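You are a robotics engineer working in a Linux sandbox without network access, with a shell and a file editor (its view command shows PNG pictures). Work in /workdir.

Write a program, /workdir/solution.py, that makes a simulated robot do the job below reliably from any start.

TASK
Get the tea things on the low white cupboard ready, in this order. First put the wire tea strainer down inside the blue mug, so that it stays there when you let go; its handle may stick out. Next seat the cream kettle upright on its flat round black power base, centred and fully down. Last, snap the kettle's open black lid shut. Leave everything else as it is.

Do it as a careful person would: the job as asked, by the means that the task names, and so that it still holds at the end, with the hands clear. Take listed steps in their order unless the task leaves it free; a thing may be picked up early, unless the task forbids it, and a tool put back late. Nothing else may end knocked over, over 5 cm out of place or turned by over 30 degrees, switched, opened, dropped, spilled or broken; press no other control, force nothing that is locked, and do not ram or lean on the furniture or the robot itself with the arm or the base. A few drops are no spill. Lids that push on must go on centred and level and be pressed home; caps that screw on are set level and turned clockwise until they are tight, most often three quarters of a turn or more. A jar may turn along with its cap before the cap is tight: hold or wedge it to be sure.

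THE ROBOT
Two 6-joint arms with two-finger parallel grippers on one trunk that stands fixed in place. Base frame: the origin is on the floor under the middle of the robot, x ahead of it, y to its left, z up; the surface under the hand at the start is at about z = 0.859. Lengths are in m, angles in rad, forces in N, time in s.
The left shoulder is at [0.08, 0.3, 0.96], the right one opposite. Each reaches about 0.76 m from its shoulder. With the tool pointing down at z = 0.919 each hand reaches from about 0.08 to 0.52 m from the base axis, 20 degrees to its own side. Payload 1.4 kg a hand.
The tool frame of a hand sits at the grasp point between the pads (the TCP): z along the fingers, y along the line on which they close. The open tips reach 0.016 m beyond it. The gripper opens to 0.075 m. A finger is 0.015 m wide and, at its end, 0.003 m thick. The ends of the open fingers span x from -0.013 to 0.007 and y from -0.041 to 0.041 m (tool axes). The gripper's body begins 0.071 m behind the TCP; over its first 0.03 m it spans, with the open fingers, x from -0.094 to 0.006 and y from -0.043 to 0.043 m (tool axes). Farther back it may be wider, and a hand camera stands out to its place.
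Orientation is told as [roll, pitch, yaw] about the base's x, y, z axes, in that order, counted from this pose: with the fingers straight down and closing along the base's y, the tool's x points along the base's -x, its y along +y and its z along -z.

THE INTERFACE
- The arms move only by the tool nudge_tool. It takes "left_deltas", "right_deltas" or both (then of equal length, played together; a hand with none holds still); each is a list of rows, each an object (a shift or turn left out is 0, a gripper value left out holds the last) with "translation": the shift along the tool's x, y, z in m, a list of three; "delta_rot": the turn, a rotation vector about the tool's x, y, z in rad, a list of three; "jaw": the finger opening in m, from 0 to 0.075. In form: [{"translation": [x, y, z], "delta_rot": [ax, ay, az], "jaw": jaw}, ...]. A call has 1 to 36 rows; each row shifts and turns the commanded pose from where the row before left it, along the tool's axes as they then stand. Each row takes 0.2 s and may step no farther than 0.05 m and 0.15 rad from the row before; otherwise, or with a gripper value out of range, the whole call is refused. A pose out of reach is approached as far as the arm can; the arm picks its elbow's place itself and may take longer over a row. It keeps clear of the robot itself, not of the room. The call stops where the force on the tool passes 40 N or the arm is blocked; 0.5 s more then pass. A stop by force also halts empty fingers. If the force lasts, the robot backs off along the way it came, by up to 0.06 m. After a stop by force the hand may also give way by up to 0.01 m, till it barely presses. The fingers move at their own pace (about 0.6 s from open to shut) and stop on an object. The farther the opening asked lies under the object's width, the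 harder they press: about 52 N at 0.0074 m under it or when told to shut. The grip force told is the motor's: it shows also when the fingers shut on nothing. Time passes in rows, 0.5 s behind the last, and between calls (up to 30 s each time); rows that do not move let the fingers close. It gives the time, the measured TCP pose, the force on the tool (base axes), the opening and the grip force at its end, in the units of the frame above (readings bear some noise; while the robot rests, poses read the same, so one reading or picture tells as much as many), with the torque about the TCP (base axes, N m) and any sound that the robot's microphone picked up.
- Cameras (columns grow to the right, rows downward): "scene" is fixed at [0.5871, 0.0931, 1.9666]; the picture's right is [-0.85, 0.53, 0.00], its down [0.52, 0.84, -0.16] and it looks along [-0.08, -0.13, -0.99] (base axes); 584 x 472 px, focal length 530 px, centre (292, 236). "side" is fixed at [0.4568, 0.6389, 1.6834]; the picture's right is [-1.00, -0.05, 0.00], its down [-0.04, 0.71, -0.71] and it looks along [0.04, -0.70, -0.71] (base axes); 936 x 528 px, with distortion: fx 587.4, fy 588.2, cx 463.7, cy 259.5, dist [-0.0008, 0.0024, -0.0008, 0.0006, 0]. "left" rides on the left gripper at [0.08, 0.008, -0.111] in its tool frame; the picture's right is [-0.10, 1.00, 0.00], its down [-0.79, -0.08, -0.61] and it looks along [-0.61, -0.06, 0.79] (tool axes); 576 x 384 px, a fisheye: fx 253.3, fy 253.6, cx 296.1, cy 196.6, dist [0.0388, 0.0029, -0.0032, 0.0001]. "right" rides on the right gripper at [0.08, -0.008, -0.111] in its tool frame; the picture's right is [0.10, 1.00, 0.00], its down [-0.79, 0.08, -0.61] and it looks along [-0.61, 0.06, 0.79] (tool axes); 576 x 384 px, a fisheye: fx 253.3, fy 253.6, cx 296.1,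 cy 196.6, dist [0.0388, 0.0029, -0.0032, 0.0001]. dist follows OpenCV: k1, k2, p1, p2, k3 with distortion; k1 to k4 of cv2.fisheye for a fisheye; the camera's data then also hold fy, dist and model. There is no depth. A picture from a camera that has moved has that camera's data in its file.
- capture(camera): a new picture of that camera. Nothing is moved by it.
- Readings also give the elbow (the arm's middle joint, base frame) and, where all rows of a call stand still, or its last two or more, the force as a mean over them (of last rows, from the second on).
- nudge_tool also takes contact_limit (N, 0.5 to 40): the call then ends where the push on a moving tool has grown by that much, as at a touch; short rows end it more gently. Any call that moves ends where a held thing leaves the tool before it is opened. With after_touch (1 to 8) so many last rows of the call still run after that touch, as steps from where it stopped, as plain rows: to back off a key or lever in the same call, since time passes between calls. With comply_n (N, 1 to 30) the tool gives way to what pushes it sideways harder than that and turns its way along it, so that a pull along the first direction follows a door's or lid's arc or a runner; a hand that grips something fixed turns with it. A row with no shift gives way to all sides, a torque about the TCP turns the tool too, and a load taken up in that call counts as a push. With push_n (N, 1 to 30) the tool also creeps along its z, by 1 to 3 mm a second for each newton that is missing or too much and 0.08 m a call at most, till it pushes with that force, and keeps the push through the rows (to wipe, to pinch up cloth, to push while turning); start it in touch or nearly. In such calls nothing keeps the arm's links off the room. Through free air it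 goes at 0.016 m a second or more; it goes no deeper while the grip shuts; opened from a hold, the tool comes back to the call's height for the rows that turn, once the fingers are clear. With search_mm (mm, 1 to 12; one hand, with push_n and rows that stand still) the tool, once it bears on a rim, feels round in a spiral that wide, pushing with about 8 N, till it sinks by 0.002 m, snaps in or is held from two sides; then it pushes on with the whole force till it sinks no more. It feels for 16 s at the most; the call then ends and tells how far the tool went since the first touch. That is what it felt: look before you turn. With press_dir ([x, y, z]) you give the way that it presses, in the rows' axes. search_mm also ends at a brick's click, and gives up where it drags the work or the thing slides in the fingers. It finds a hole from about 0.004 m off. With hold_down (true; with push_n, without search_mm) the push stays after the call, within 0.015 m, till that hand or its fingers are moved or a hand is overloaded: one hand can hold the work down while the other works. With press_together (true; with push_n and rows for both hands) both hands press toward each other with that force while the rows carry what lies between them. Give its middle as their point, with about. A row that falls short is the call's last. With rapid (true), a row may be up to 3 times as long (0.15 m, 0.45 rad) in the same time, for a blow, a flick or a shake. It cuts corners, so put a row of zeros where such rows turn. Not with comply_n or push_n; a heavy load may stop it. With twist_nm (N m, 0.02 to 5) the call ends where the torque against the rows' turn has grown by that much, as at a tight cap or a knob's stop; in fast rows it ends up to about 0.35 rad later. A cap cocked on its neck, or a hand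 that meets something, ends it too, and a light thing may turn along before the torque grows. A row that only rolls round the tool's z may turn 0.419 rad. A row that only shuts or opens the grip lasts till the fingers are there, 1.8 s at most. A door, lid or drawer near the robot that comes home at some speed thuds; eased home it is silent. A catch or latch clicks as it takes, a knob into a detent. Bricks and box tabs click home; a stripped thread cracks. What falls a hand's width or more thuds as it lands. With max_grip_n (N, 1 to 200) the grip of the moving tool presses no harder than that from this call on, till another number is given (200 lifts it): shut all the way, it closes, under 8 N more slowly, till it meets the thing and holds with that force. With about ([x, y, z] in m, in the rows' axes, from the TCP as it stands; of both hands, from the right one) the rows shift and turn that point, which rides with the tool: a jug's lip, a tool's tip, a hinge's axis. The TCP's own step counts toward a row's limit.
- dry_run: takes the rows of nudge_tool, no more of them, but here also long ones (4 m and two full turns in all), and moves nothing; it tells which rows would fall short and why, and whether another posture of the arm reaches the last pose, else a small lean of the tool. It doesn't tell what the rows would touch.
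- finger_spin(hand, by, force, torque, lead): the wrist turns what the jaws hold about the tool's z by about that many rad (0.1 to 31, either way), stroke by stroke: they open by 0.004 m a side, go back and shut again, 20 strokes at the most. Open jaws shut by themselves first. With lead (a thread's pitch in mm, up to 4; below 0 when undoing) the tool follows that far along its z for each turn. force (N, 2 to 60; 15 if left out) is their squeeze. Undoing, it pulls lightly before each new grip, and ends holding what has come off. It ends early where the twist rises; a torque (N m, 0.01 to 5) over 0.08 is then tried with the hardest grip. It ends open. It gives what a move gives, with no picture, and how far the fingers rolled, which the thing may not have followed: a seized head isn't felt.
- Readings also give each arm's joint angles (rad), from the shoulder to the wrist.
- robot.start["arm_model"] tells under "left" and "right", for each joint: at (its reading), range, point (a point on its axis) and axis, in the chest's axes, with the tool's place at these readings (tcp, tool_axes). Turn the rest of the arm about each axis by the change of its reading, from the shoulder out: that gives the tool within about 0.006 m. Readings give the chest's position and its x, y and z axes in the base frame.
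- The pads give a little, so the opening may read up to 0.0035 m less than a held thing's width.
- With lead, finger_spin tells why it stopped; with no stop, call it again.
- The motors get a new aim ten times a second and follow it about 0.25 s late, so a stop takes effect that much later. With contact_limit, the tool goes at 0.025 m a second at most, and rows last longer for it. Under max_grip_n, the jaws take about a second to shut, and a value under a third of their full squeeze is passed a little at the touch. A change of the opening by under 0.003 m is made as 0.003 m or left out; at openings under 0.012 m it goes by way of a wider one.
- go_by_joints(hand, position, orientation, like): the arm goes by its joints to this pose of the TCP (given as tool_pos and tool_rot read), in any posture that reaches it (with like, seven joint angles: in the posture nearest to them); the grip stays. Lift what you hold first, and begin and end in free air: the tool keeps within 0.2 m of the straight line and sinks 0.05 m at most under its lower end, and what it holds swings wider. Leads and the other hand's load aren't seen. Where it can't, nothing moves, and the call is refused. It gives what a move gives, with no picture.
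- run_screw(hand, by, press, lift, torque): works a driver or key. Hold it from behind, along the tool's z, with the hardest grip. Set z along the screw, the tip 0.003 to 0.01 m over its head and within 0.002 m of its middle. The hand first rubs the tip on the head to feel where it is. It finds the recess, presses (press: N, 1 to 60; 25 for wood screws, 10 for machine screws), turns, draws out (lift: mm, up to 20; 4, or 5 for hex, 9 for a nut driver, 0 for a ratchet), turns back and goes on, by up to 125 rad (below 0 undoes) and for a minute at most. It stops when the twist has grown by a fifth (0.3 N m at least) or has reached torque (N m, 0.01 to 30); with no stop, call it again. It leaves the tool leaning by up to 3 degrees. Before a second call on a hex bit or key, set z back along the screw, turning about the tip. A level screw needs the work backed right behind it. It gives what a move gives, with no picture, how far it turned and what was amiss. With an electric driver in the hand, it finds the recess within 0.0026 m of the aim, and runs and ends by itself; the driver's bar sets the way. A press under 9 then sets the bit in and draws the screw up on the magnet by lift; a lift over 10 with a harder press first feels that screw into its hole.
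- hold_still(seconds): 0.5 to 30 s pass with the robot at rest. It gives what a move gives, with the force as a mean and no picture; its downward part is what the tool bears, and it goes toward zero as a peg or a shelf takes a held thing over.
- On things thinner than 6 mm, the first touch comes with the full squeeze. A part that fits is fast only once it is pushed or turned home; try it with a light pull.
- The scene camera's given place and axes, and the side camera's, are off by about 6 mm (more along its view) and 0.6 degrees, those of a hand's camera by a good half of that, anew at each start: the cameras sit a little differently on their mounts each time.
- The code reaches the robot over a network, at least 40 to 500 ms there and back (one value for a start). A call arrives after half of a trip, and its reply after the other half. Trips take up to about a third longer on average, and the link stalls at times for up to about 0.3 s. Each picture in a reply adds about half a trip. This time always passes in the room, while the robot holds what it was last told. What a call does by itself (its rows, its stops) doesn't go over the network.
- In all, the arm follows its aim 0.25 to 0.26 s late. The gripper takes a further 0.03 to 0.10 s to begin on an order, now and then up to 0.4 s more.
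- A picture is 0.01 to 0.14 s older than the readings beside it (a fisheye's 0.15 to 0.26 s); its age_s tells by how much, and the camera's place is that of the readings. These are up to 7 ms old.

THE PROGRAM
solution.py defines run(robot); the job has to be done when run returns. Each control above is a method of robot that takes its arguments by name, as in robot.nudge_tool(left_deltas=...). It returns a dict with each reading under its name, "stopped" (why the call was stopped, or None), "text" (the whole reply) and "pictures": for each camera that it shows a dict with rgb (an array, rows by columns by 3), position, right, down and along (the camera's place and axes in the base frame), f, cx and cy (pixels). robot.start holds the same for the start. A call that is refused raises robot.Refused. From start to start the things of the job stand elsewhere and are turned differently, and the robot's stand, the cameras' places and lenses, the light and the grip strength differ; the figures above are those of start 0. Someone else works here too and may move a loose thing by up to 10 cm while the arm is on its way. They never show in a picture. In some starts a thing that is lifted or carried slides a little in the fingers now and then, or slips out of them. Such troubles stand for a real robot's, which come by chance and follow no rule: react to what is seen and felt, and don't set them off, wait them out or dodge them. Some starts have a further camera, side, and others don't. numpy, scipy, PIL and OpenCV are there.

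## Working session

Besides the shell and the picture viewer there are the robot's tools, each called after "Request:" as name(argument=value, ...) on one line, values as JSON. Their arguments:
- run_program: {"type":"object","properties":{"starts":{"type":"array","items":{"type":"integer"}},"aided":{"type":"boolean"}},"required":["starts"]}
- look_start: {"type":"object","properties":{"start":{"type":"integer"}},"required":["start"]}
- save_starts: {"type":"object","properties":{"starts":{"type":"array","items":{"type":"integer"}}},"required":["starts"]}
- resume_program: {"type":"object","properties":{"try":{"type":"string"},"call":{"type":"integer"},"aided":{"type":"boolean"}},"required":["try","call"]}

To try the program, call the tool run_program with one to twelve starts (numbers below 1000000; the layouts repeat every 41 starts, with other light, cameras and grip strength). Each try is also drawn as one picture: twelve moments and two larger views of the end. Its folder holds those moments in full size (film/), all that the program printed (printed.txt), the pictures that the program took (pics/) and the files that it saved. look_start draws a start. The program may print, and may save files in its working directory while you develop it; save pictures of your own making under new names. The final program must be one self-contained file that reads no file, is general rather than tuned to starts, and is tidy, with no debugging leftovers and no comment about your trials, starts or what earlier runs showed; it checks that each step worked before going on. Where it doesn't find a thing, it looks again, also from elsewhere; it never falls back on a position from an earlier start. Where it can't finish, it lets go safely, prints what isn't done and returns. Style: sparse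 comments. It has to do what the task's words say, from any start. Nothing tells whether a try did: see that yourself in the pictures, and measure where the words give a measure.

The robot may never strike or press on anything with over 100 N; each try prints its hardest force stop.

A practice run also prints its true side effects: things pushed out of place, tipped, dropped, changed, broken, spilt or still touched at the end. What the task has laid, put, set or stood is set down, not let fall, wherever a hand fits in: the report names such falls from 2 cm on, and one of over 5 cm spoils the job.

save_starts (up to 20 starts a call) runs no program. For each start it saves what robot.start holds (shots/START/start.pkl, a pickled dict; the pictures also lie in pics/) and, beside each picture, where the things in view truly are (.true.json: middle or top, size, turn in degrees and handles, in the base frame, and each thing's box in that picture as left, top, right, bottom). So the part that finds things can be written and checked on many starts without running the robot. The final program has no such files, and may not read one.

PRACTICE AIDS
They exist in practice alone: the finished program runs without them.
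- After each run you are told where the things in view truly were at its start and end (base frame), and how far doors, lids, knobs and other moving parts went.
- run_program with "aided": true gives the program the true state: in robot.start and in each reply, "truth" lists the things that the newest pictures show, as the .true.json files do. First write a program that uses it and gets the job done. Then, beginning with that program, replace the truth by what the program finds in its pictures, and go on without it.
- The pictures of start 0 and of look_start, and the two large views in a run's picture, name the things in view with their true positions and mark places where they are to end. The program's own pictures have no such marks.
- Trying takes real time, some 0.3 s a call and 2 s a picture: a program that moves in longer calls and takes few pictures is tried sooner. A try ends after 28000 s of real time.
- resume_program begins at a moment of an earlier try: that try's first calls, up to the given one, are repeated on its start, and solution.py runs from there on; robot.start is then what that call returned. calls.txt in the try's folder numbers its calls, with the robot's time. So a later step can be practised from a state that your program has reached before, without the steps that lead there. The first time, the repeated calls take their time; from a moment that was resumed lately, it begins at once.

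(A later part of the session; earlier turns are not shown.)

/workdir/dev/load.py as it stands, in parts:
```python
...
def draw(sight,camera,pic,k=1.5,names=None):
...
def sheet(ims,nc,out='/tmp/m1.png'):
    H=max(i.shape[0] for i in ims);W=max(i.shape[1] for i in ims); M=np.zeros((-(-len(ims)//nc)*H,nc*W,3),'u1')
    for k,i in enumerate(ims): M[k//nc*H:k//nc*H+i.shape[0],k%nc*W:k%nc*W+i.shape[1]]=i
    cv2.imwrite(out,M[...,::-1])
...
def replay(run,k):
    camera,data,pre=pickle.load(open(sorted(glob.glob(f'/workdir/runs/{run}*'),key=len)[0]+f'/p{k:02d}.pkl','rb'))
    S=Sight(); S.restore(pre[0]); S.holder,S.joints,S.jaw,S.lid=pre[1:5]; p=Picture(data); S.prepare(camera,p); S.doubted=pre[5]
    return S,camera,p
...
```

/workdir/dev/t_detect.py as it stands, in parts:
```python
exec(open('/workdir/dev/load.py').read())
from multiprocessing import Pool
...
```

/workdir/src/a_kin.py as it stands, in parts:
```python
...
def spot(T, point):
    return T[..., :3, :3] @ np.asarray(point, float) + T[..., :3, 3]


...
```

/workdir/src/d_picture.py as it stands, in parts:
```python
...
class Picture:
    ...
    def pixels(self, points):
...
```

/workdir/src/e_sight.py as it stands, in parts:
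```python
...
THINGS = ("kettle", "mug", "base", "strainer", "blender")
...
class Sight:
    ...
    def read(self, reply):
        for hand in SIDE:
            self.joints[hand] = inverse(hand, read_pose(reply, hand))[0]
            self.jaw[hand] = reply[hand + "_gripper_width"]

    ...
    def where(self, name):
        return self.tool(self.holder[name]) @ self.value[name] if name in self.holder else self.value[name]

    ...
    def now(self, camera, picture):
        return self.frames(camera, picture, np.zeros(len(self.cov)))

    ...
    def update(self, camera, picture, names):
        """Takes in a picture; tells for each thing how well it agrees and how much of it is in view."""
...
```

Request:
run_program(starts=[24,30], aided=true)

```text
start 24: the program ran to its end; ended at 455 s after 310 calls; force stops 0; side effects: kettle base was pushed out of place; picture: runs/024_start24/film.png
truly, at the start (base frame, m): tea strainer middle [0.431, -0.247, 0.884], turned -85.0 degrees; mug top [0.587, -0.232, 0.867], turned 86.0 degrees; kettle middle [0.471, -0.067, 0.958], turned 162.0 degrees; kettle base top [0.653, -0.004, 0.881], turned 127.0 degrees; kettle lid middle [0.45, -0.061, 1.116], turned to 81.8 degrees (shut 0.0, open 82.0); blender speed dial middle [0.477, -0.39, 0.945], turned to 0.0 degrees (shut 0.0, open 120.0); right cupboard door middle [0.367, -0.344, 0.67], turned to 0.0 degrees (shut 0.0, open 108.0); kettle switch middle [0.479, 0.032, 0.882], turned to 0.0 degrees (shut 0.0, open 14.0); blender middle [0.57, -0.39, 0.935], turned -90.0 degrees; left cupboard door middle [0.367, 0.104, 0.67], turned to 0.0 degrees (shut 0.0, open 108.0); mug middle [0.588, -0.214, 0.907], turned 86.0 degrees; blender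 drive middle [0.57, -0.39, 1.006], turned to 0.0 degrees (shut 0.0, open 180.0); blender jug middle [0.57, -0.415, 1.113], turned -90.0 degrees; kettle base middle [0.653, -0.005, 0.876], turned 127.0 degrees; blender lid middle [0.57, -0.39, 1.222], turned -90.0 degrees
truly, at the end (base frame, m): tea strainer middle [0.431, -0.247, 0.884], turned -85.0 degrees; mug top [0.587, -0.232, 0.867], turned 86.0 degrees; kettle middle [0.473, -0.11, 0.958], turned 176.0 degrees; kettle base top [0.748, 0.006, 0.892], turned 139.0 degrees; kettle lid middle [0.501, -0.112, 1.062], turned to 2.9 degrees (shut 0.0, open 82.0); kettle switch middle [0.455, -0.012, 0.882], turned to 0.0 degrees (shut 0.0, open 14.0); blender speed dial middle [0.477, -0.39, 0.945], turned to 0.0 degrees (shut 0.0, open 120.0); blender jug middle [0.57, -0.415, 1.113], turned -90.0 degrees; blender lid middle [0.57, -0.39, 1.222], turned -90.0 degrees; mug middle [0.588, -0.214, 0.907], turned 86.0 degrees; blender drive middle [0.57, -0.39, 1.006], turned to 0.0 degrees (shut 0.0, open 180.0); blender middle [0.57, -0.39, 0.935], turned -90.0 degrees; left cupboard door middle [0.367, 0.104, 0.67], turned to 0.0 degrees (shut 0.0, open 108.0); right cupboard door middle [0.367, -0.344, 0.67], turned to 0.0 degrees (shut 0.0, open 108.0); kettle base middle [0.747, 0.005, 0.887], turned 139.0 degrees; kettle base cord middle [0.766, -0.032, 0.895]
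truly, parts that move: kettle lid turns from 0 (shut) to 82 (open) degrees: 81.8 at the start, 2.9 to 81.9 on the way, 2.9 at the end; blender speed dial turns from 0 (shut) to 120 (open) degrees: 0 at the start, 0 to 0 on the way, 0 at the end; right cupboard door turns from 0 (shut) to 108 (open) degrees: 0 at the start, 0 to 0 on the way, 0 at the end; kettle switch turns from 0 (shut) to 14 (open) degrees: 0 at the start, 0 to 0 on the way, 0 at the end; left cupboard door turns from 0 (shut) to 108 (open) degrees: 0 at the start, 0 to 0 on the way, 0 at the end; blender drive turns from 0 (shut) to 180 (open) degrees: 0 at the start, 0 to 0 on the way, 0 at the end
 70  -2 131] z18 W10.0
86 t357 l carry ke94/5 ba89/3 j19.5 in[ 70  -1 131] z44 W10.4
87 t361 l carry ke93/5 ba94/3 j19.5 in[ 70  -1 131] z43 W10.2
89 t366 l carry ke93/5 ba100/2 j19.5 in[ 70  -1 131] z46 W10.1
90 t366 s carry ke61/7 DOUBT strainer j19.5 in[ 70  -1 131] z45 W10.1
91 t372 l carry ke96/5 DOUBT strainer j19.5 in[ 70  -1 132] z46 W10.4
92 t372 s carry ke61/7 DOUBT strainer j19.5 in[ 76  -3 135] z39 W10.4
93 t377 l carry ke94/5 DOUBT strainer j19.5 in[ 70  -1 132] z57 W10.0
94 t377 s carry ke55/7 DOUBT strainer j19.5 in[ 70  -1 131] z56 W10.0
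95 t382 l carry ke92/5 DOUBT strainer j19.5 in[ 70  -1 131] z44 W10.5
96 t382 s carry ke58/8 DOUBT strainer j19.5 in[ 70  -1 131] z43 W10.5
97 t387 l carry ke90/5 DOUBT strainer j19.5 in[ 70  -1 131] z52 W10.2
98 t387 s carry ke59/8 DOUBT strainer j19.5 in[ 70  -1 131] z51 W10.2
99 t392 l carry ke90/5 DOUBT strainer j19.5 in[ 70  -1 132] z40 W10.3
100 t392 s carry ke67/8 DOUBT strainer j19.5 in[ 70  -1 132] z39 W10.3
101 t397 l carry ke94/5 DOUBT strainer j19.5 in[ 70  -2 132] z46 W10.8
102 t397 s carry ke70/8 DOUBT strainer j19.5 in[ 70  -2 132] z45 W10.8
103 t402 l carry ke90/5 DOUBT strainer j19.5 in[ 71  -2 130] z39 W11.3
104 t402 s carry ke78/6 ba60/6 DOUBT strainer j19.5 in[ 71  -2 130] z38 W11.3
105 t408 l carry ke89/5 DOUBT strainer j19.5 in[ 71  -2 130] z36 W11.8
106 t412 l carry ke92/5 DOUBT strainer j19.5 in[ 71  -2 131] z55 W11.3
107 t412 s carry ke59/8 ba60/6 DOUBT strainer j19.5 in[ 71  -2 131] z54 W11.3
108 t417 l carry ke92/5 DOUBT strainer j19.5 in[ 71  -2 131] z54 W10.8
109 t417 s carry ke57/8 ba64/7 DOUBT strainer j19.5 in[ 71  -2 131] z54 W10.8
110 t423 l carry ke96/5 DOUBT strainer j19.5 in[ 71  -1 131] z50 W10.5
111 t423 s carry ke64/7 ba61/7 DOUBT strainer j19.5 in[ 73  -3 133] z47 W10.5
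112 t428 l carry ke91/5 ba70/2 DOUBT strainer j19.5 in[ 71  -1 131] z48 W10.5
113 t428 s carry ke65/7 DOUBT strainer base j19.5 in[ 71  -1 131] z48 W10.5
114 t434 l carry ke95/5 DOUBT strainer base j19.5 in[ 71  -1 130] z48 W10.6
115 t434 s carry ke63/7 DOUBT strainer base j19.5 in[ 71  -2 130] z48 W10.6
116 t439 l carry ke94/5 DOUBT strainer base j19.5 in[ 71  -1 130] z50 W10.7
117 t439 s carry ke73/7 DOUBT strainer base j19.5 in[ 71  -1 130] z49 W10.7
118 t452 l set_kettle_dow  DOUBT strainer base
119 t452 s set_kettle_dow ke64/9 DOUBT strainer base
Trying again: something is in the kettle's way.
120 t452 s find  DOUBT strainer base
121 t452 s find ba63/9
TROUBLE the kettle's handle is out of reach

start 30: the program ran to its end; ended at 161 s after 123 calls; force stops 0; side effects: kettle base was pushed out of place; picture: runs/024_start30/film.png
truly, at the start (base frame, m): tea strainer middle [0.458, -0.153, 0.884], turned 94.0 degrees; mug top [0.637, -0.141, 0.867], turned 70.0 degrees; kettle middle [0.524, 0.046, 0.958], turned -171.0 degrees; kettle base top [0.707, 0.12, 0.881], turned 119.0 degrees; kettle lid middle [0.503, 0.042, 1.116], turned to 81.8 degrees (shut 0.0, open 82.0); blender speed dial middle [0.527, -0.29, 0.945], turned to 0.0 degrees (shut 0.0, open 120.0); kettle switch middle [0.485, 0.137, 0.882], turned to 0.0 degrees (shut 0.0, open 14.0); right cupboard door middle [0.417, -0.244, 0.67], turned to 0.0 degrees (shut 0.0, open 108.0); blender middle [0.62, -0.29, 0.935], turned -90.0 degrees; left cupboard door middle [0.417, 0.204, 0.67], turned to 0.0 degrees (shut 0.0, open 108.0); mug middle [0.643, -0.124, 0.907], turned 70.0 degrees; blender jug middle [0.62, -0.315, 1.113], turned -90.0 degrees; kettle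 base middle [0.707, 0.12, 0.876], turned 119.0 degrees; blender lid middle [0.62, -0.29, 1.222], turned -90.0 degrees; blender cord middle [0.812, -0.19, 0.889]; kettle base cord middle [0.779, 0.091, 0.892]
truly, at the end (base frame, m): tea strainer middle [0.458, -0.153, 0.884], turned 94.0 degrees; mug top [0.637, -0.141, 0.867], turned 70.0 degrees; kettle middle [0.513, 0.08, 0.958], turned 172.0 degrees; kettle base top [0.799, 0.121, 0.89], turned 147.0 degrees; kettle lid middle [0.491, 0.083, 1.116], turned to 81.9 degrees (shut 0.0, open 82.0); kettle switch middle [0.503, 0.179, 0.882], turned to 0.0 degrees (shut 0.0, open 14.0); blender speed dial middle [0.527, -0.29, 0.945], turned to 0.0 degrees (shut 0.0, open 120.0); blender jug middle [0.62, -0.315, 1.113], turned -90.0 degrees; mug middle [0.643, -0.124, 0.907], turned 70.0 degrees; blender lid middle [0.62, -0.29, 1.222], turned -90.0 degrees; left cupboard door middle [0.417, 0.204, 0.67], turned to 0.0 degrees (shut 0.0, open 108.0); blender middle [0.62, -0.29, 0.935], turned -90.0 degrees; kettle base middle [0.798, 0.12, 0.885], turned 147.0 degrees; kettle base cord middle [0.82, 0.081, 0.893]
truly, parts that move: kettle lid turns from 0 (shut) to 82 (open) degrees: 81.8 at the start, 50.8 to 82 on the way, 81.9 at the end; blender speed dial turns from 0 (shut) to 120 (open) degrees: 0 at the start, 0 to 0 on the way, 0 at the end; kettle switch turns from 0 (shut) to 14 (open) degrees: 0 at the start, 0 to 0 on the way, 0 at the end; right cupboard door turns from 0 (shut) to 108 (open) degrees: 0 at the start, 0 to 0 on the way, 0 at the end; left cupboard door turns from 0 (shut) to 108 (open) degrees: 0 at the start, 0 to 0 on the way, 0 at the end
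1 t0 s run  DOUBT mug strainer base kettle blender
2 t0 s run 
3 t14 s run 
4 t14 s run 
5 t21 l take_handle ba100/2
6 t28 l take_handle ba100/2
   level -0.8 [1.5 1.3] 1.0 [0.1 1. ]
7 t36 l take_handle 
8 t41 l lift_kettle ke95/5 j19.8 in[ 72   0 129] z8 W9.0
9 t44 l lift_kettle ke93/5 j19.8 in[ 72   0 129] z18 W10.0
10 t47 l carry ke90/5 j19.8 in[ 72   0 128] z35 W10.5
11 t50 l carry ke94/5 j19.8 in[ 72   0 128] z46 W10.0
13 t55 l carry ke96/4 j20.1 in[ 81   0 125] z37 W9.9
15 t59 l carry ke56/4 j7.9 in[112  -2 114] z77 W9.4
16 t59 s carry ba55/6 st61/10 DOUBT kettle j7.9 in[112  -2 114] z77 W9.4
17 t69 l set_kettle_dow  DOUBT mug kettle
18 t69 s set_kettle_dow  DOUBT mug base kettle
Trying again: the kettle can't be carried on: it has left the fingers.
19 t69 s find  DOUBT mug base kettle
20 t69 s find ke56/8 ba62/10
21 t83 l take_handle ba76/3
22 t86 l take_handle ba94/3
   level 3.5 [ 2.3 -0.1] 3.5 [ 2.3 -0.1]
23 t94 l take_handle 
24 t99 l lift_kettle ke98/4 j19.1 in[ 81   0 120] z6 W9.0
25 t102 l lift_kettle ke98/4 j19.1 in[ 81   0 120] z17 W10.0
26 t106 l carry ke98/4 j19.1 in[ 81   0 120] z40 W10.5
27 t109 l carry ke98/4 j19.1 in[ 81   1 120] z46 W10.0
29 t114 l carry ke85/4 j19.1 in[ 81   0 120] z36 W10.5
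31 t118 l carry ke96/4 j19.1 in[ 81   0 120] z51 W10.5
33 t123 l carry ke97/4 j19.1 in[ 81   0 120] z44 W11.0
35 t128 l carry ke96/4 ba100/2 j19.1 in[ 82   0 120] z37 W11.5
37 t132 l carry ke95/4 ba100/1 j19.1 in[ 82   0 120] z37 W12.0
38 t136 l carry ke97/4 j19.1 in[ 81   0 120] z62 W11.5
40 t140 l carry ke99/4 j19.1 in[ 81   0 120] z49 W11.1
42 t144 l carry ke96/4 st53/1 j19.1 in[ 81   1 120] z47 W10.6
44 t148 l carry ke98/4 j19.1 in[ 81   0 119] z45 W11.0
46 t160 l set_kettle_dow ba100/3
47 t160 s set_kettle_dow ke61/9 st58/10
Trying again: something is in the kettle's way.
TROUBLE the kettle's handle is out of reach
```

```bash
cd /workdir; grep -v '^$' runs/024_start24/printed.txt | head -24 | cut -c1-140; ls runs/024_start30/pics | head -40 | tr '\n' ' '; cat > /tmp/t.py <<'E'
exec(open('/workdir/dev/load.py').read())
ims=[]
for run,ks in (('024_start30',(4,5,12,14,16)),('024_start24',(4,5,12,14,16))):
  for k in ks:
    S,c,p=replay(run,k); S.update(c,p,[n for n in THINGS if n not in S.doubted]); B=S.where('base')
    z=3 if c=='scene' else 3.5
    im=draw(S,c,p,z,['base']); uv=p.pixels(spot(np.linalg.inv(S.now(c,p)['camera'])@B,[-0.03,0,0.02]))*z
    if c!='scene': uv=np.array(im.shape[1::-1])-uv
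    ims.append(cv2.resize(cv2.getRectSubPix(im,(560,560),tuple(map(float,uv))),(380,380),interpolation=cv2.INTER_AREA))
sheet(ims,5)
E
OMP_NUM_THREADS=1 python /tmp/t.py
```

```text
1 t0 s run  DOUBT strainer kettle blender mug base
2 t0 s run 
3 t15 s run 
4 t15 s run 
5 t22 l take_handle ba100/5
6 t30 l take_handle ba100/5
   level -1.2 [-0.1  2.8] 2.0 [-0.4  1.5]
7 t39 l take_handle ba89/5
8 t46 l lift_kettle ke94/5 ba90/5 j19.8 in[ 62  -2 136] z5 W9.0
9 t50 l lift_kettle ke94/5 ba86/4 j19.8 in[ 62  -2 136] z16 W10.0
10 t54 l carry  DOUBT kettle j0.0 in[ 62  -2 136] z182 W9.5
  !! stopped (left hand): the held thing left the tool; the commanded pose is now the measured one
11 t62 l set_kettle_dow  DOUBT kettle
12 t62 s set_kettle_dow  DOUBT kettle
Trying again: the kettle isn't where it was.
13 t62 s find  DOUBT kettle
14 t62 s find ke63/8
15 t75 l take_handle ba89/5
16 t81 l take_handle ba94/5
   level 9.7 [0.5 8.5] 12.1 [0.4 7.9]
17 t90 l take_handle ba92/4
18 t96 l lift_kettle ke93/5 ba90/4 j19.8 in[ 60  -2 136] z12 W9.0
19 t100 l lift_kettle ke93/5 ba83/5 j19.8 in[ 60  -2 136] z19 W10.0
20 t104 l carry ke94/5 ba100/3 j19.8 in[ 60  -2 136] z42 W10.4
000_left.json 000_left.png 000_right.json 000_right.png 000_scene.json 000_scene.png 000_side.json 000_side.png 001_scene.json 001_scene.png 008_scene.json 008_scene.png 012_left.json 012_left.png 019_left.json 019_left.png 026_left.json 026_left.png 032_left.json 032_left.png 036_left.json 036_left.png 039_left.json 039_left.png 043_left.json 043_left.png 044_scene.json 044_scene.png 047_left.json 047_left.png 048_scene.json 048_scene.png 051_left.json 051_left.png 052_scene.json 052_scene.png 059_left.json 059_left.png 060_scene.json 060_scene.png 
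```

View /tmp/m1.png

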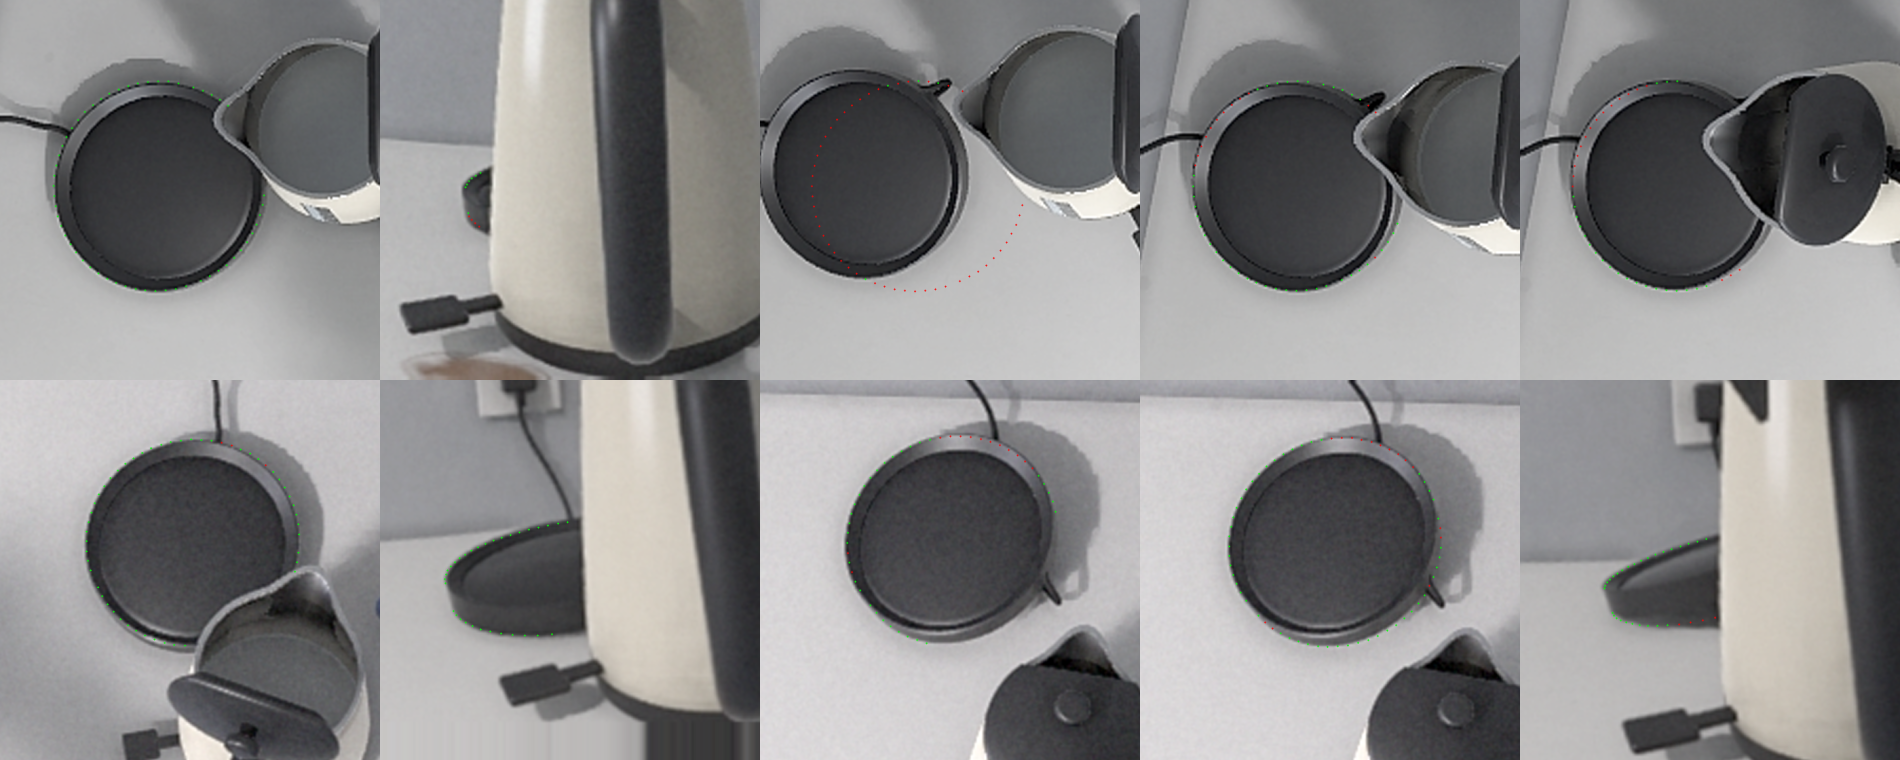

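```bash
cd /workdir; wc -l src/*.py dev/*.py; cat src/a_kin.py src/b_world.py
```

```text
   146 src/a_kin.py
   130 src/b_world.py
   157 src/c_shapes.py
   133 src/d_picture.py
   325 src/e_sight.py
   143 src/f_body.py
   109 src/g_look.py
   184 src/h_strainer.py
   238 src/i_kettle.py
    11 dev/armprobe.py
    23 dev/common.py
    17 dev/crop.py
    47 dev/devlib.py
    18 dev/errmodel.py
    39 dev/exp1.py
    33 dev/exp2.py
    25 dev/exp3.py
    27 dev/exp4.py
    38 dev/exp5.py
    25 dev/exp6.py
    10 dev/exp7.py
    11 dev/exp8.py
    47 dev/fingerfit.py
    21 dev/handview.py
    13 dev/kin0.py
    26 dev/load.py
    12 dev/mont.py
    16 dev/rect.py
    54 dev/shapefit.py
   107 dev/shapefit_lib.py
    16 dev/t_detect.py
    23 dev/t_hand.py
    19 dev/t_plan.py
    15 dev/table.py
     7 dev/vs.py
  2265 total
import cv2
import numpy as np
from scipy.spatial.transform import Rotation

TABLE = 0.86
UP = np.array([0.0, 0.0, 1.0])
SIDE = {"left": 1, "right": -1}

# ---------------------------------------------------------------- geometry


def unit(v):
    v = np.asarray(v, float)
    return v / np.maximum(np.linalg.norm(v, axis=-1, keepdims=True), 1e-9)


def turn(vector):
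    return Rotation.from_rotvec(vector).as_matrix()


def turn_of(matrix):
    return Rotation.from_matrix(matrix).as_rotvec()


def heading(angle):
    angle = np.asarray(angle, float)
    return np.stack([np.cos(angle), np.sin(angle), 0 * angle], -1)


def wrap(angle):
    return (angle + np.pi) % (2 * np.pi) - np.pi


def pose(position, axes):
    position, axes = np.asarray(position, float), np.asarray(axes, float)
    T = np.zeros(np.broadcast_shapes(position.shape[:-1], axes.shape[:-2]) + (4, 4))
    T[..., :3, :3], T[..., :3, 3], T[..., 3, 3] = axes, position, 1
    return T


def place(T, points):
    return np.asarray(points, float) @ np.swapaxes(T[..., :3, :3], -1, -2) + T[..., None, :3, 3]


def spot(T, point):
    return T[..., :3, :3] @ np.asarray(point, float) + T[..., :3, 3]


def shifted(T, vector):
    return pose(T[..., :3, 3] + vector, T[..., :3, :3])


def backed(T, distance):
    return shifted(T, -distance * T[..., :3, 2])


def standing(x, y, yaw=0.0):
    return pose([x, y, TABLE], turn(UP * yaw))


def combinations(*choices):
    return [grid.ravel() for grid in np.meshgrid(*choices, indexing="ij")]


def tool_axes(yaw, dip, roll=0.0):
    """Fingers point along the heading yaw, dip below level; with no roll the camera hangs below."""
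    yaw, dip, roll = np.broadcast_arrays(yaw, dip, roll)
    c, s = np.cos(dip)[..., None], np.sin(dip)[..., None]
    z = heading(yaw) * c - UP * s
    x = -heading(yaw) * s - UP * c
    x = x * np.cos(roll)[..., None] + np.cross(z, x) * np.sin(roll)[..., None]
    return np.stack([x, np.cross(z, x), z], -1)


def between(A, B, step=0.03, angle=0.1):
    """Poses on the straight way from A (left out) to B."""
    w, d = turn_of(A[:3, :3].T @ B[:3, :3]), B[:3, 3] - A[:3, 3]
    n = max(1, int(np.ceil(max(np.linalg.norm(d) / step, np.linalg.norm(w) / angle))))
    k = np.arange(1, n + 1)[:, None] / n
    return pose(A[:3, 3] + k * d, A[:3, :3] @ turn(k * w))


# ---------------------------------------------------------------- arm kinematics

UPPER, FORE, WRIST, ELBOW_KINK = 0.264, 0.2523, 0.074, 0.24
WRIST_IN_TOOL = np.array([-0.044, 0.0, -0.1663])
FINGERS_DOWN = np.diag([-1.0, 1.0, -1.0])
Q_LOW = np.array([-2.0, -1.53, 0.40, -1.535, -1.535, -2.059])
Q_HIGH = np.array([2.0, 2.05, 3.05, 1.535, 1.535, 2.059])


def arm_root(hand):
    return np.array([0.06, 0.3 * SIDE[hand], 0.96])


def forward(hand, q):
    """Tool pose, and shoulder, elbow, wrist pitch joint, wrist centre and wrist motor direction."""
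    q = np.moveaxis(np.asarray(q, float), -1, 0)
    out, across = heading(q[0]), heading(q[0] + np.pi / 2)

    def ray(a):
        return out * np.sin(a)[..., None] + UP * np.cos(a)[..., None]

    pitch = q[1] + q[2] + q[3]
    shoulder = arm_root(hand) + 0.02 * out
    elbow = shoulder + UPPER * ray(q[1])
    knuckle = elbow + FORE * ray(q[1] + q[2] - ELBOW_KINK)
    wrist = knuckle + WRIST * ray(pitch)
    z = ray(pitch) * np.cos(q[4])[..., None] + across * np.sin(q[4])[..., None]
    x0 = ray(pitch + np.pi / 2)
    x = x0 * np.cos(q[5])[..., None] + np.cross(z, x0) * np.sin(q[5])[..., None]
    axes = np.stack([x, np.cross(z, x), z], -1)
    return pose(wrist - axes @ WRIST_IN_TOOL, axes), (shoulder, elbow, knuckle, wrist, -x0)


def inverse(hand, T):
    """Joint angles and their least distance from a limit (below 0: out of reach)."""
    x, z = T[..., :3, 0], T[..., :3, 2]
    w = spot(T, WRIST_IN_TOOL) - arm_root(hand)
    yaw = np.arctan2(w[..., 1], w[..., 0])
    out = heading(yaw)
    pitch = np.arctan2((z * out).sum(-1), z[..., 2]) % (2 * np.pi)
    swing = np.arcsin(np.clip((z * heading(yaw + np.pi / 2)).sum(-1), -1, 1))
    x0 = out * np.cos(pitch)[..., None] - UP * np.sin(pitch)[..., None]
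    roll = np.arctan2((np.cross(x0, x) * z).sum(-1), (x0 * x).sum(-1))
    r = np.hypot(w[..., 0], w[..., 1]) - 0.02 - WRIST * np.sin(pitch)
    h = w[..., 2] - WRIST * np.cos(pitch)
    bend = np.arccos(np.clip((r * r + h * h - UPPER**2 - FORE**2) / (2 * UPPER * FORE), -1, 1))
    lift = np.arctan2(r, h) - np.arctan2(FORE * np.sin(bend), UPPER + FORE * np.cos(bend))
    q = np.stack([yaw, lift, bend + ELBOW_KINK, pitch - lift - bend - ELBOW_KINK, swing, roll], -1)
    return q, np.minimum(q - Q_LOW, Q_HIGH - q).min(-1)


def read_pose(reply, hand):
    axes = Rotation.from_euler("xyz", reply[hand + "_tool_rot"]).as_matrix() @ FINGERS_DOWN
    return pose(reply[hand + "_tool_pos"], axes)


def rows_along(start, path):
    rows = []
    for A, B in zip([start, *path[:-1]], path):
        step = np.linalg.inv(A) @ B
        rows.append({"translation": step[:3, 3].tolist(), "delta_rot": turn_of(step[:3, :3]).tolist()})
    return rows


# ---------------------------------------------------------------- keeping clear


def _hand_balls():
    balls = [(0.0, 0.0, -0.12, 0.010), (0.03, 0.0, -0.12, 0.010), (0.055, 0.0, -0.12, 0.010), (0.087, 0.0, -0.12, 0.022)]
    balls += [(x, y, -0.086, 0.019) for x in (-0.078, -0.044, -0.01) for y in (-0.028, 0.0, 0.028)]
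    balls += [(-0.044, 0.0, z, 0.033) for z in (-0.115, -0.14, -0.166)]
    return np.array(balls)


HAND_BALLS = _hand_balls()
FINGER_BALLS = np.array([(-0.002, 0.002, 0.011, 0.005), (-0.004, 0.003, -0.002, 0.008), (-0.008, 0.006, -0.018, 0.011),
                         (-0.005, 0.009, -0.036, 0.012), (-0.022, 0.006, -0.036, 0.011), (-0.008, 0.012, -0.056, 0.015),
                         (-0.036, 0.01, -0.056, 0.013), (-0.06, 0.006, -0.061, 0.010), (-0.083, 0.006, -0.064, 0.010)])


def robot_balls(hand, q, jaw, load=None):
    """Centres and radii of balls round the arm, then the fingers, then what is carried."""
    T, (shoulder, elbow, knuckle, wrist, motor) = forward(hand, q)
    arm = [(shoulder + (elbow - shoulder) * k, 0.04) for k in (0.5, 0.75, 1)]
    arm += [(elbow + (knuckle - elbow) * k, 0.045) for k in (0.17, 0.34, 0.5, 0.67, 0.84, 1)]
    arm += [((knuckle + wrist) / 2, 0.038), (wrist + 0.04 * motor, 0.037), (wrist + 0.07 * motor, 0.038)]
    finger = FINGER_BALLS + [0, jaw / 2, 0, 0]
    tool = np.vstack([HAND_BALLS, finger, finger * [1, -1, 1, 1]] + ([] if load is None else [load]))
    centres = np.concatenate([np.stack([c for c, _ in arm], -2), place(T, tool[:, :3])], -2)
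    return centres, np.r_[[r for _, r in arm], tool[:, 3]]


FIRST_FINGER_BALL = 12 + len(HAND_BALLS)


def from_can(p, radius, low, high, at=(0.0, 0.0)):
    side = np.hypot(p[..., 0] - at[0], p[..., 1] - at[1]) - radius
    over = np.maximum(p[..., 2] - high, low - p[..., 2])
    return np.hypot(np.maximum(side, 0), np.maximum(over, 0)) + np.minimum(np.maximum(side, over), 0)


def from_bar(p, a, b, radius):
    a, d = np.asarray(a, float), np.subtract(b, a)
    k = np.clip((p - a) @ d / (d @ d), 0, 1)
    return np.linalg.norm(p - a - k[..., None] * d, axis=-1) - radius


def from_part(name, p):
    """Distance of points, given in a thing's own frame, from one of its parts."""
    if name == "kettle":
        body = from_can(p, np.interp(p[..., 2], [0.05, 0.2], [0.079, 0.064]), 0, 0.2)
        spout = from_bar(p, (-0.05, 0, 0.17), (-0.07, 0, 0.19), 0.012)
        return np.minimum(np.minimum(body, spout), from_bar(p, (0.035, -0.06, 0.024), (0.058, -0.1, 0.024), 0.016))
    if name == "kettle handle":
        corners = [(0.06, 0, 0.176), (0.122, 0, 0.172), (0.126, 0, 0.05), (0.07, 0, 0.04)]
        return np.min([from_bar(p, a, b, 0.013) for a, b in zip(corners, corners[1:])], 0)
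    if name == "kettle lid":
        disc = from_can(p[..., [1, 2, 0]], 0.064, 0.043, 0.07, (0.0, 0.26))
        return np.minimum(disc, from_bar(p, (0.06, 0, 0.263), (0.08, 0, 0.265), 0.013))
    if name == "mug":
        return np.minimum(from_can(p, 0.04, 0, 0.095), from_bar(p, (0.062, 0, 0.035), (0.062, 0, 0.065), 0.016))
    if name == "base":
        return from_can(p, 0.09, 0, 0.026)
    if name == "strainer":
        return np.minimum(from_can(p, 0.038, -0.033, 0.002), from_bar(p, (0.04, 0, 0), (-0.134, 0, 0), 0.008))
    if name == "blender":
        body = np.minimum(from_can(p, 0.086, 0, 0.14), from_can(p, 0.075, 0, 0.385))
        dial = from_bar(p, (-0.07, 0, 0.085), (-0.082, 0, 0.085), 0.026)
        return np.minimum(np.minimum(body, dial), from_bar(p, (0, -0.105, 0.23), (0, -0.105, 0.33), 0.02))
    raise KeyError(name)


class Room:
    """What the arms have to keep clear of; the poses of things are in the base frame."""

    def __init__(self):
        self.things = {}
        self.wall = 0.9
        self.lid_open = True
        self.extra = []

    def distance(self, p, skip=()):
        gaps = [self.wall - p[..., 0], from_can(p, 0.04, 0, 2.0),
                np.hypot(np.maximum(p[..., 0] - 0.17, 0), np.maximum(p[..., 2] - 0.9, 0))]
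        if "table" not in skip:
            gaps.append(p[..., 2] - TABLE)
        for name in ("kettle", "kettle handle", "kettle lid", "mug", "base", "strainer", "blender"):
            T = self.things.get(name.split()[0])
            if T is not None and name not in skip and (self.lid_open or name != "kettle lid"):
                gaps.append(from_part(name, (p - T[:3, 3]) @ T[:3, :3]))
        gaps += [from_bar(p, *bar) for bar in self.extra]
        return np.min(gaps, 0)

    def clearance(self, hand, q, jaw, load=None, touch=(), skip=()):
        """Least gap round the arm; fingers and load may meet the parts in touch, everything those in skip."""
        centres, radii = robot_balls(hand, q, jaw, load)
        n = FIRST_FINGER_BALL
        arm = self.distance(centres[..., :n, :], skip) - radii[:n]
        tips = self.distance(centres[..., n:, :], (*skip, *touch)) - radii[n:]
        return np.minimum(arm.min(-1), tips.min(-1))


def joint_line(a, b, step=0.04):
    n = max(1, int(np.ceil(np.abs(b - a).max() / step)))
    return a + (b - a) * np.arange(1, n + 1)[:, None] / n


def find_way(gap, start, goal, rng, want=0.03):
    """Joint path with the best blend of shortness and room; gap(q) tells the room at each posture."""
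    ends = gap(np.stack([start, goal]))

    def rate(stops):
        path = np.vstack([joint_line(a, b) for a, b in zip([start, *stops], [*stops, goal])])
        away = np.stack([np.abs(path - start).max(1), np.abs(path - goal).max(1)], 1)
        need = np.minimum(want, (np.minimum(ends, want) - 0.003 + 0.05 * away).min(1))
        short = np.maximum(need - gap(path), 0).max()
        return 0.04 * len(path) + 400 * short, short, path

    best, stops = rate([]), []
    for attempt in range(700):
        if best[1] == 0 and (not stops or attempt > 120):
            break
        if stops and attempt % 3:
            trial = [s + rng.normal(0, rng.choice([0.05, 0.2]), 6) for s in stops]
        else:
            shares = np.sort(rng.uniform(0.1, 0.9, rng.integers(1, 3)))
            trial = [start + k * (goal - start) + rng.normal(0, 0.4, 6) for k in shares]
        trial = [np.clip(s, Q_LOW + 0.08, Q_HIGH - 0.08) for s in trial]
        rated = rate(trial)
        if rated[0] < best[0]:
            best, stops = rated, trial
    return best[2] if best[1] < 0.4 * want else None
```

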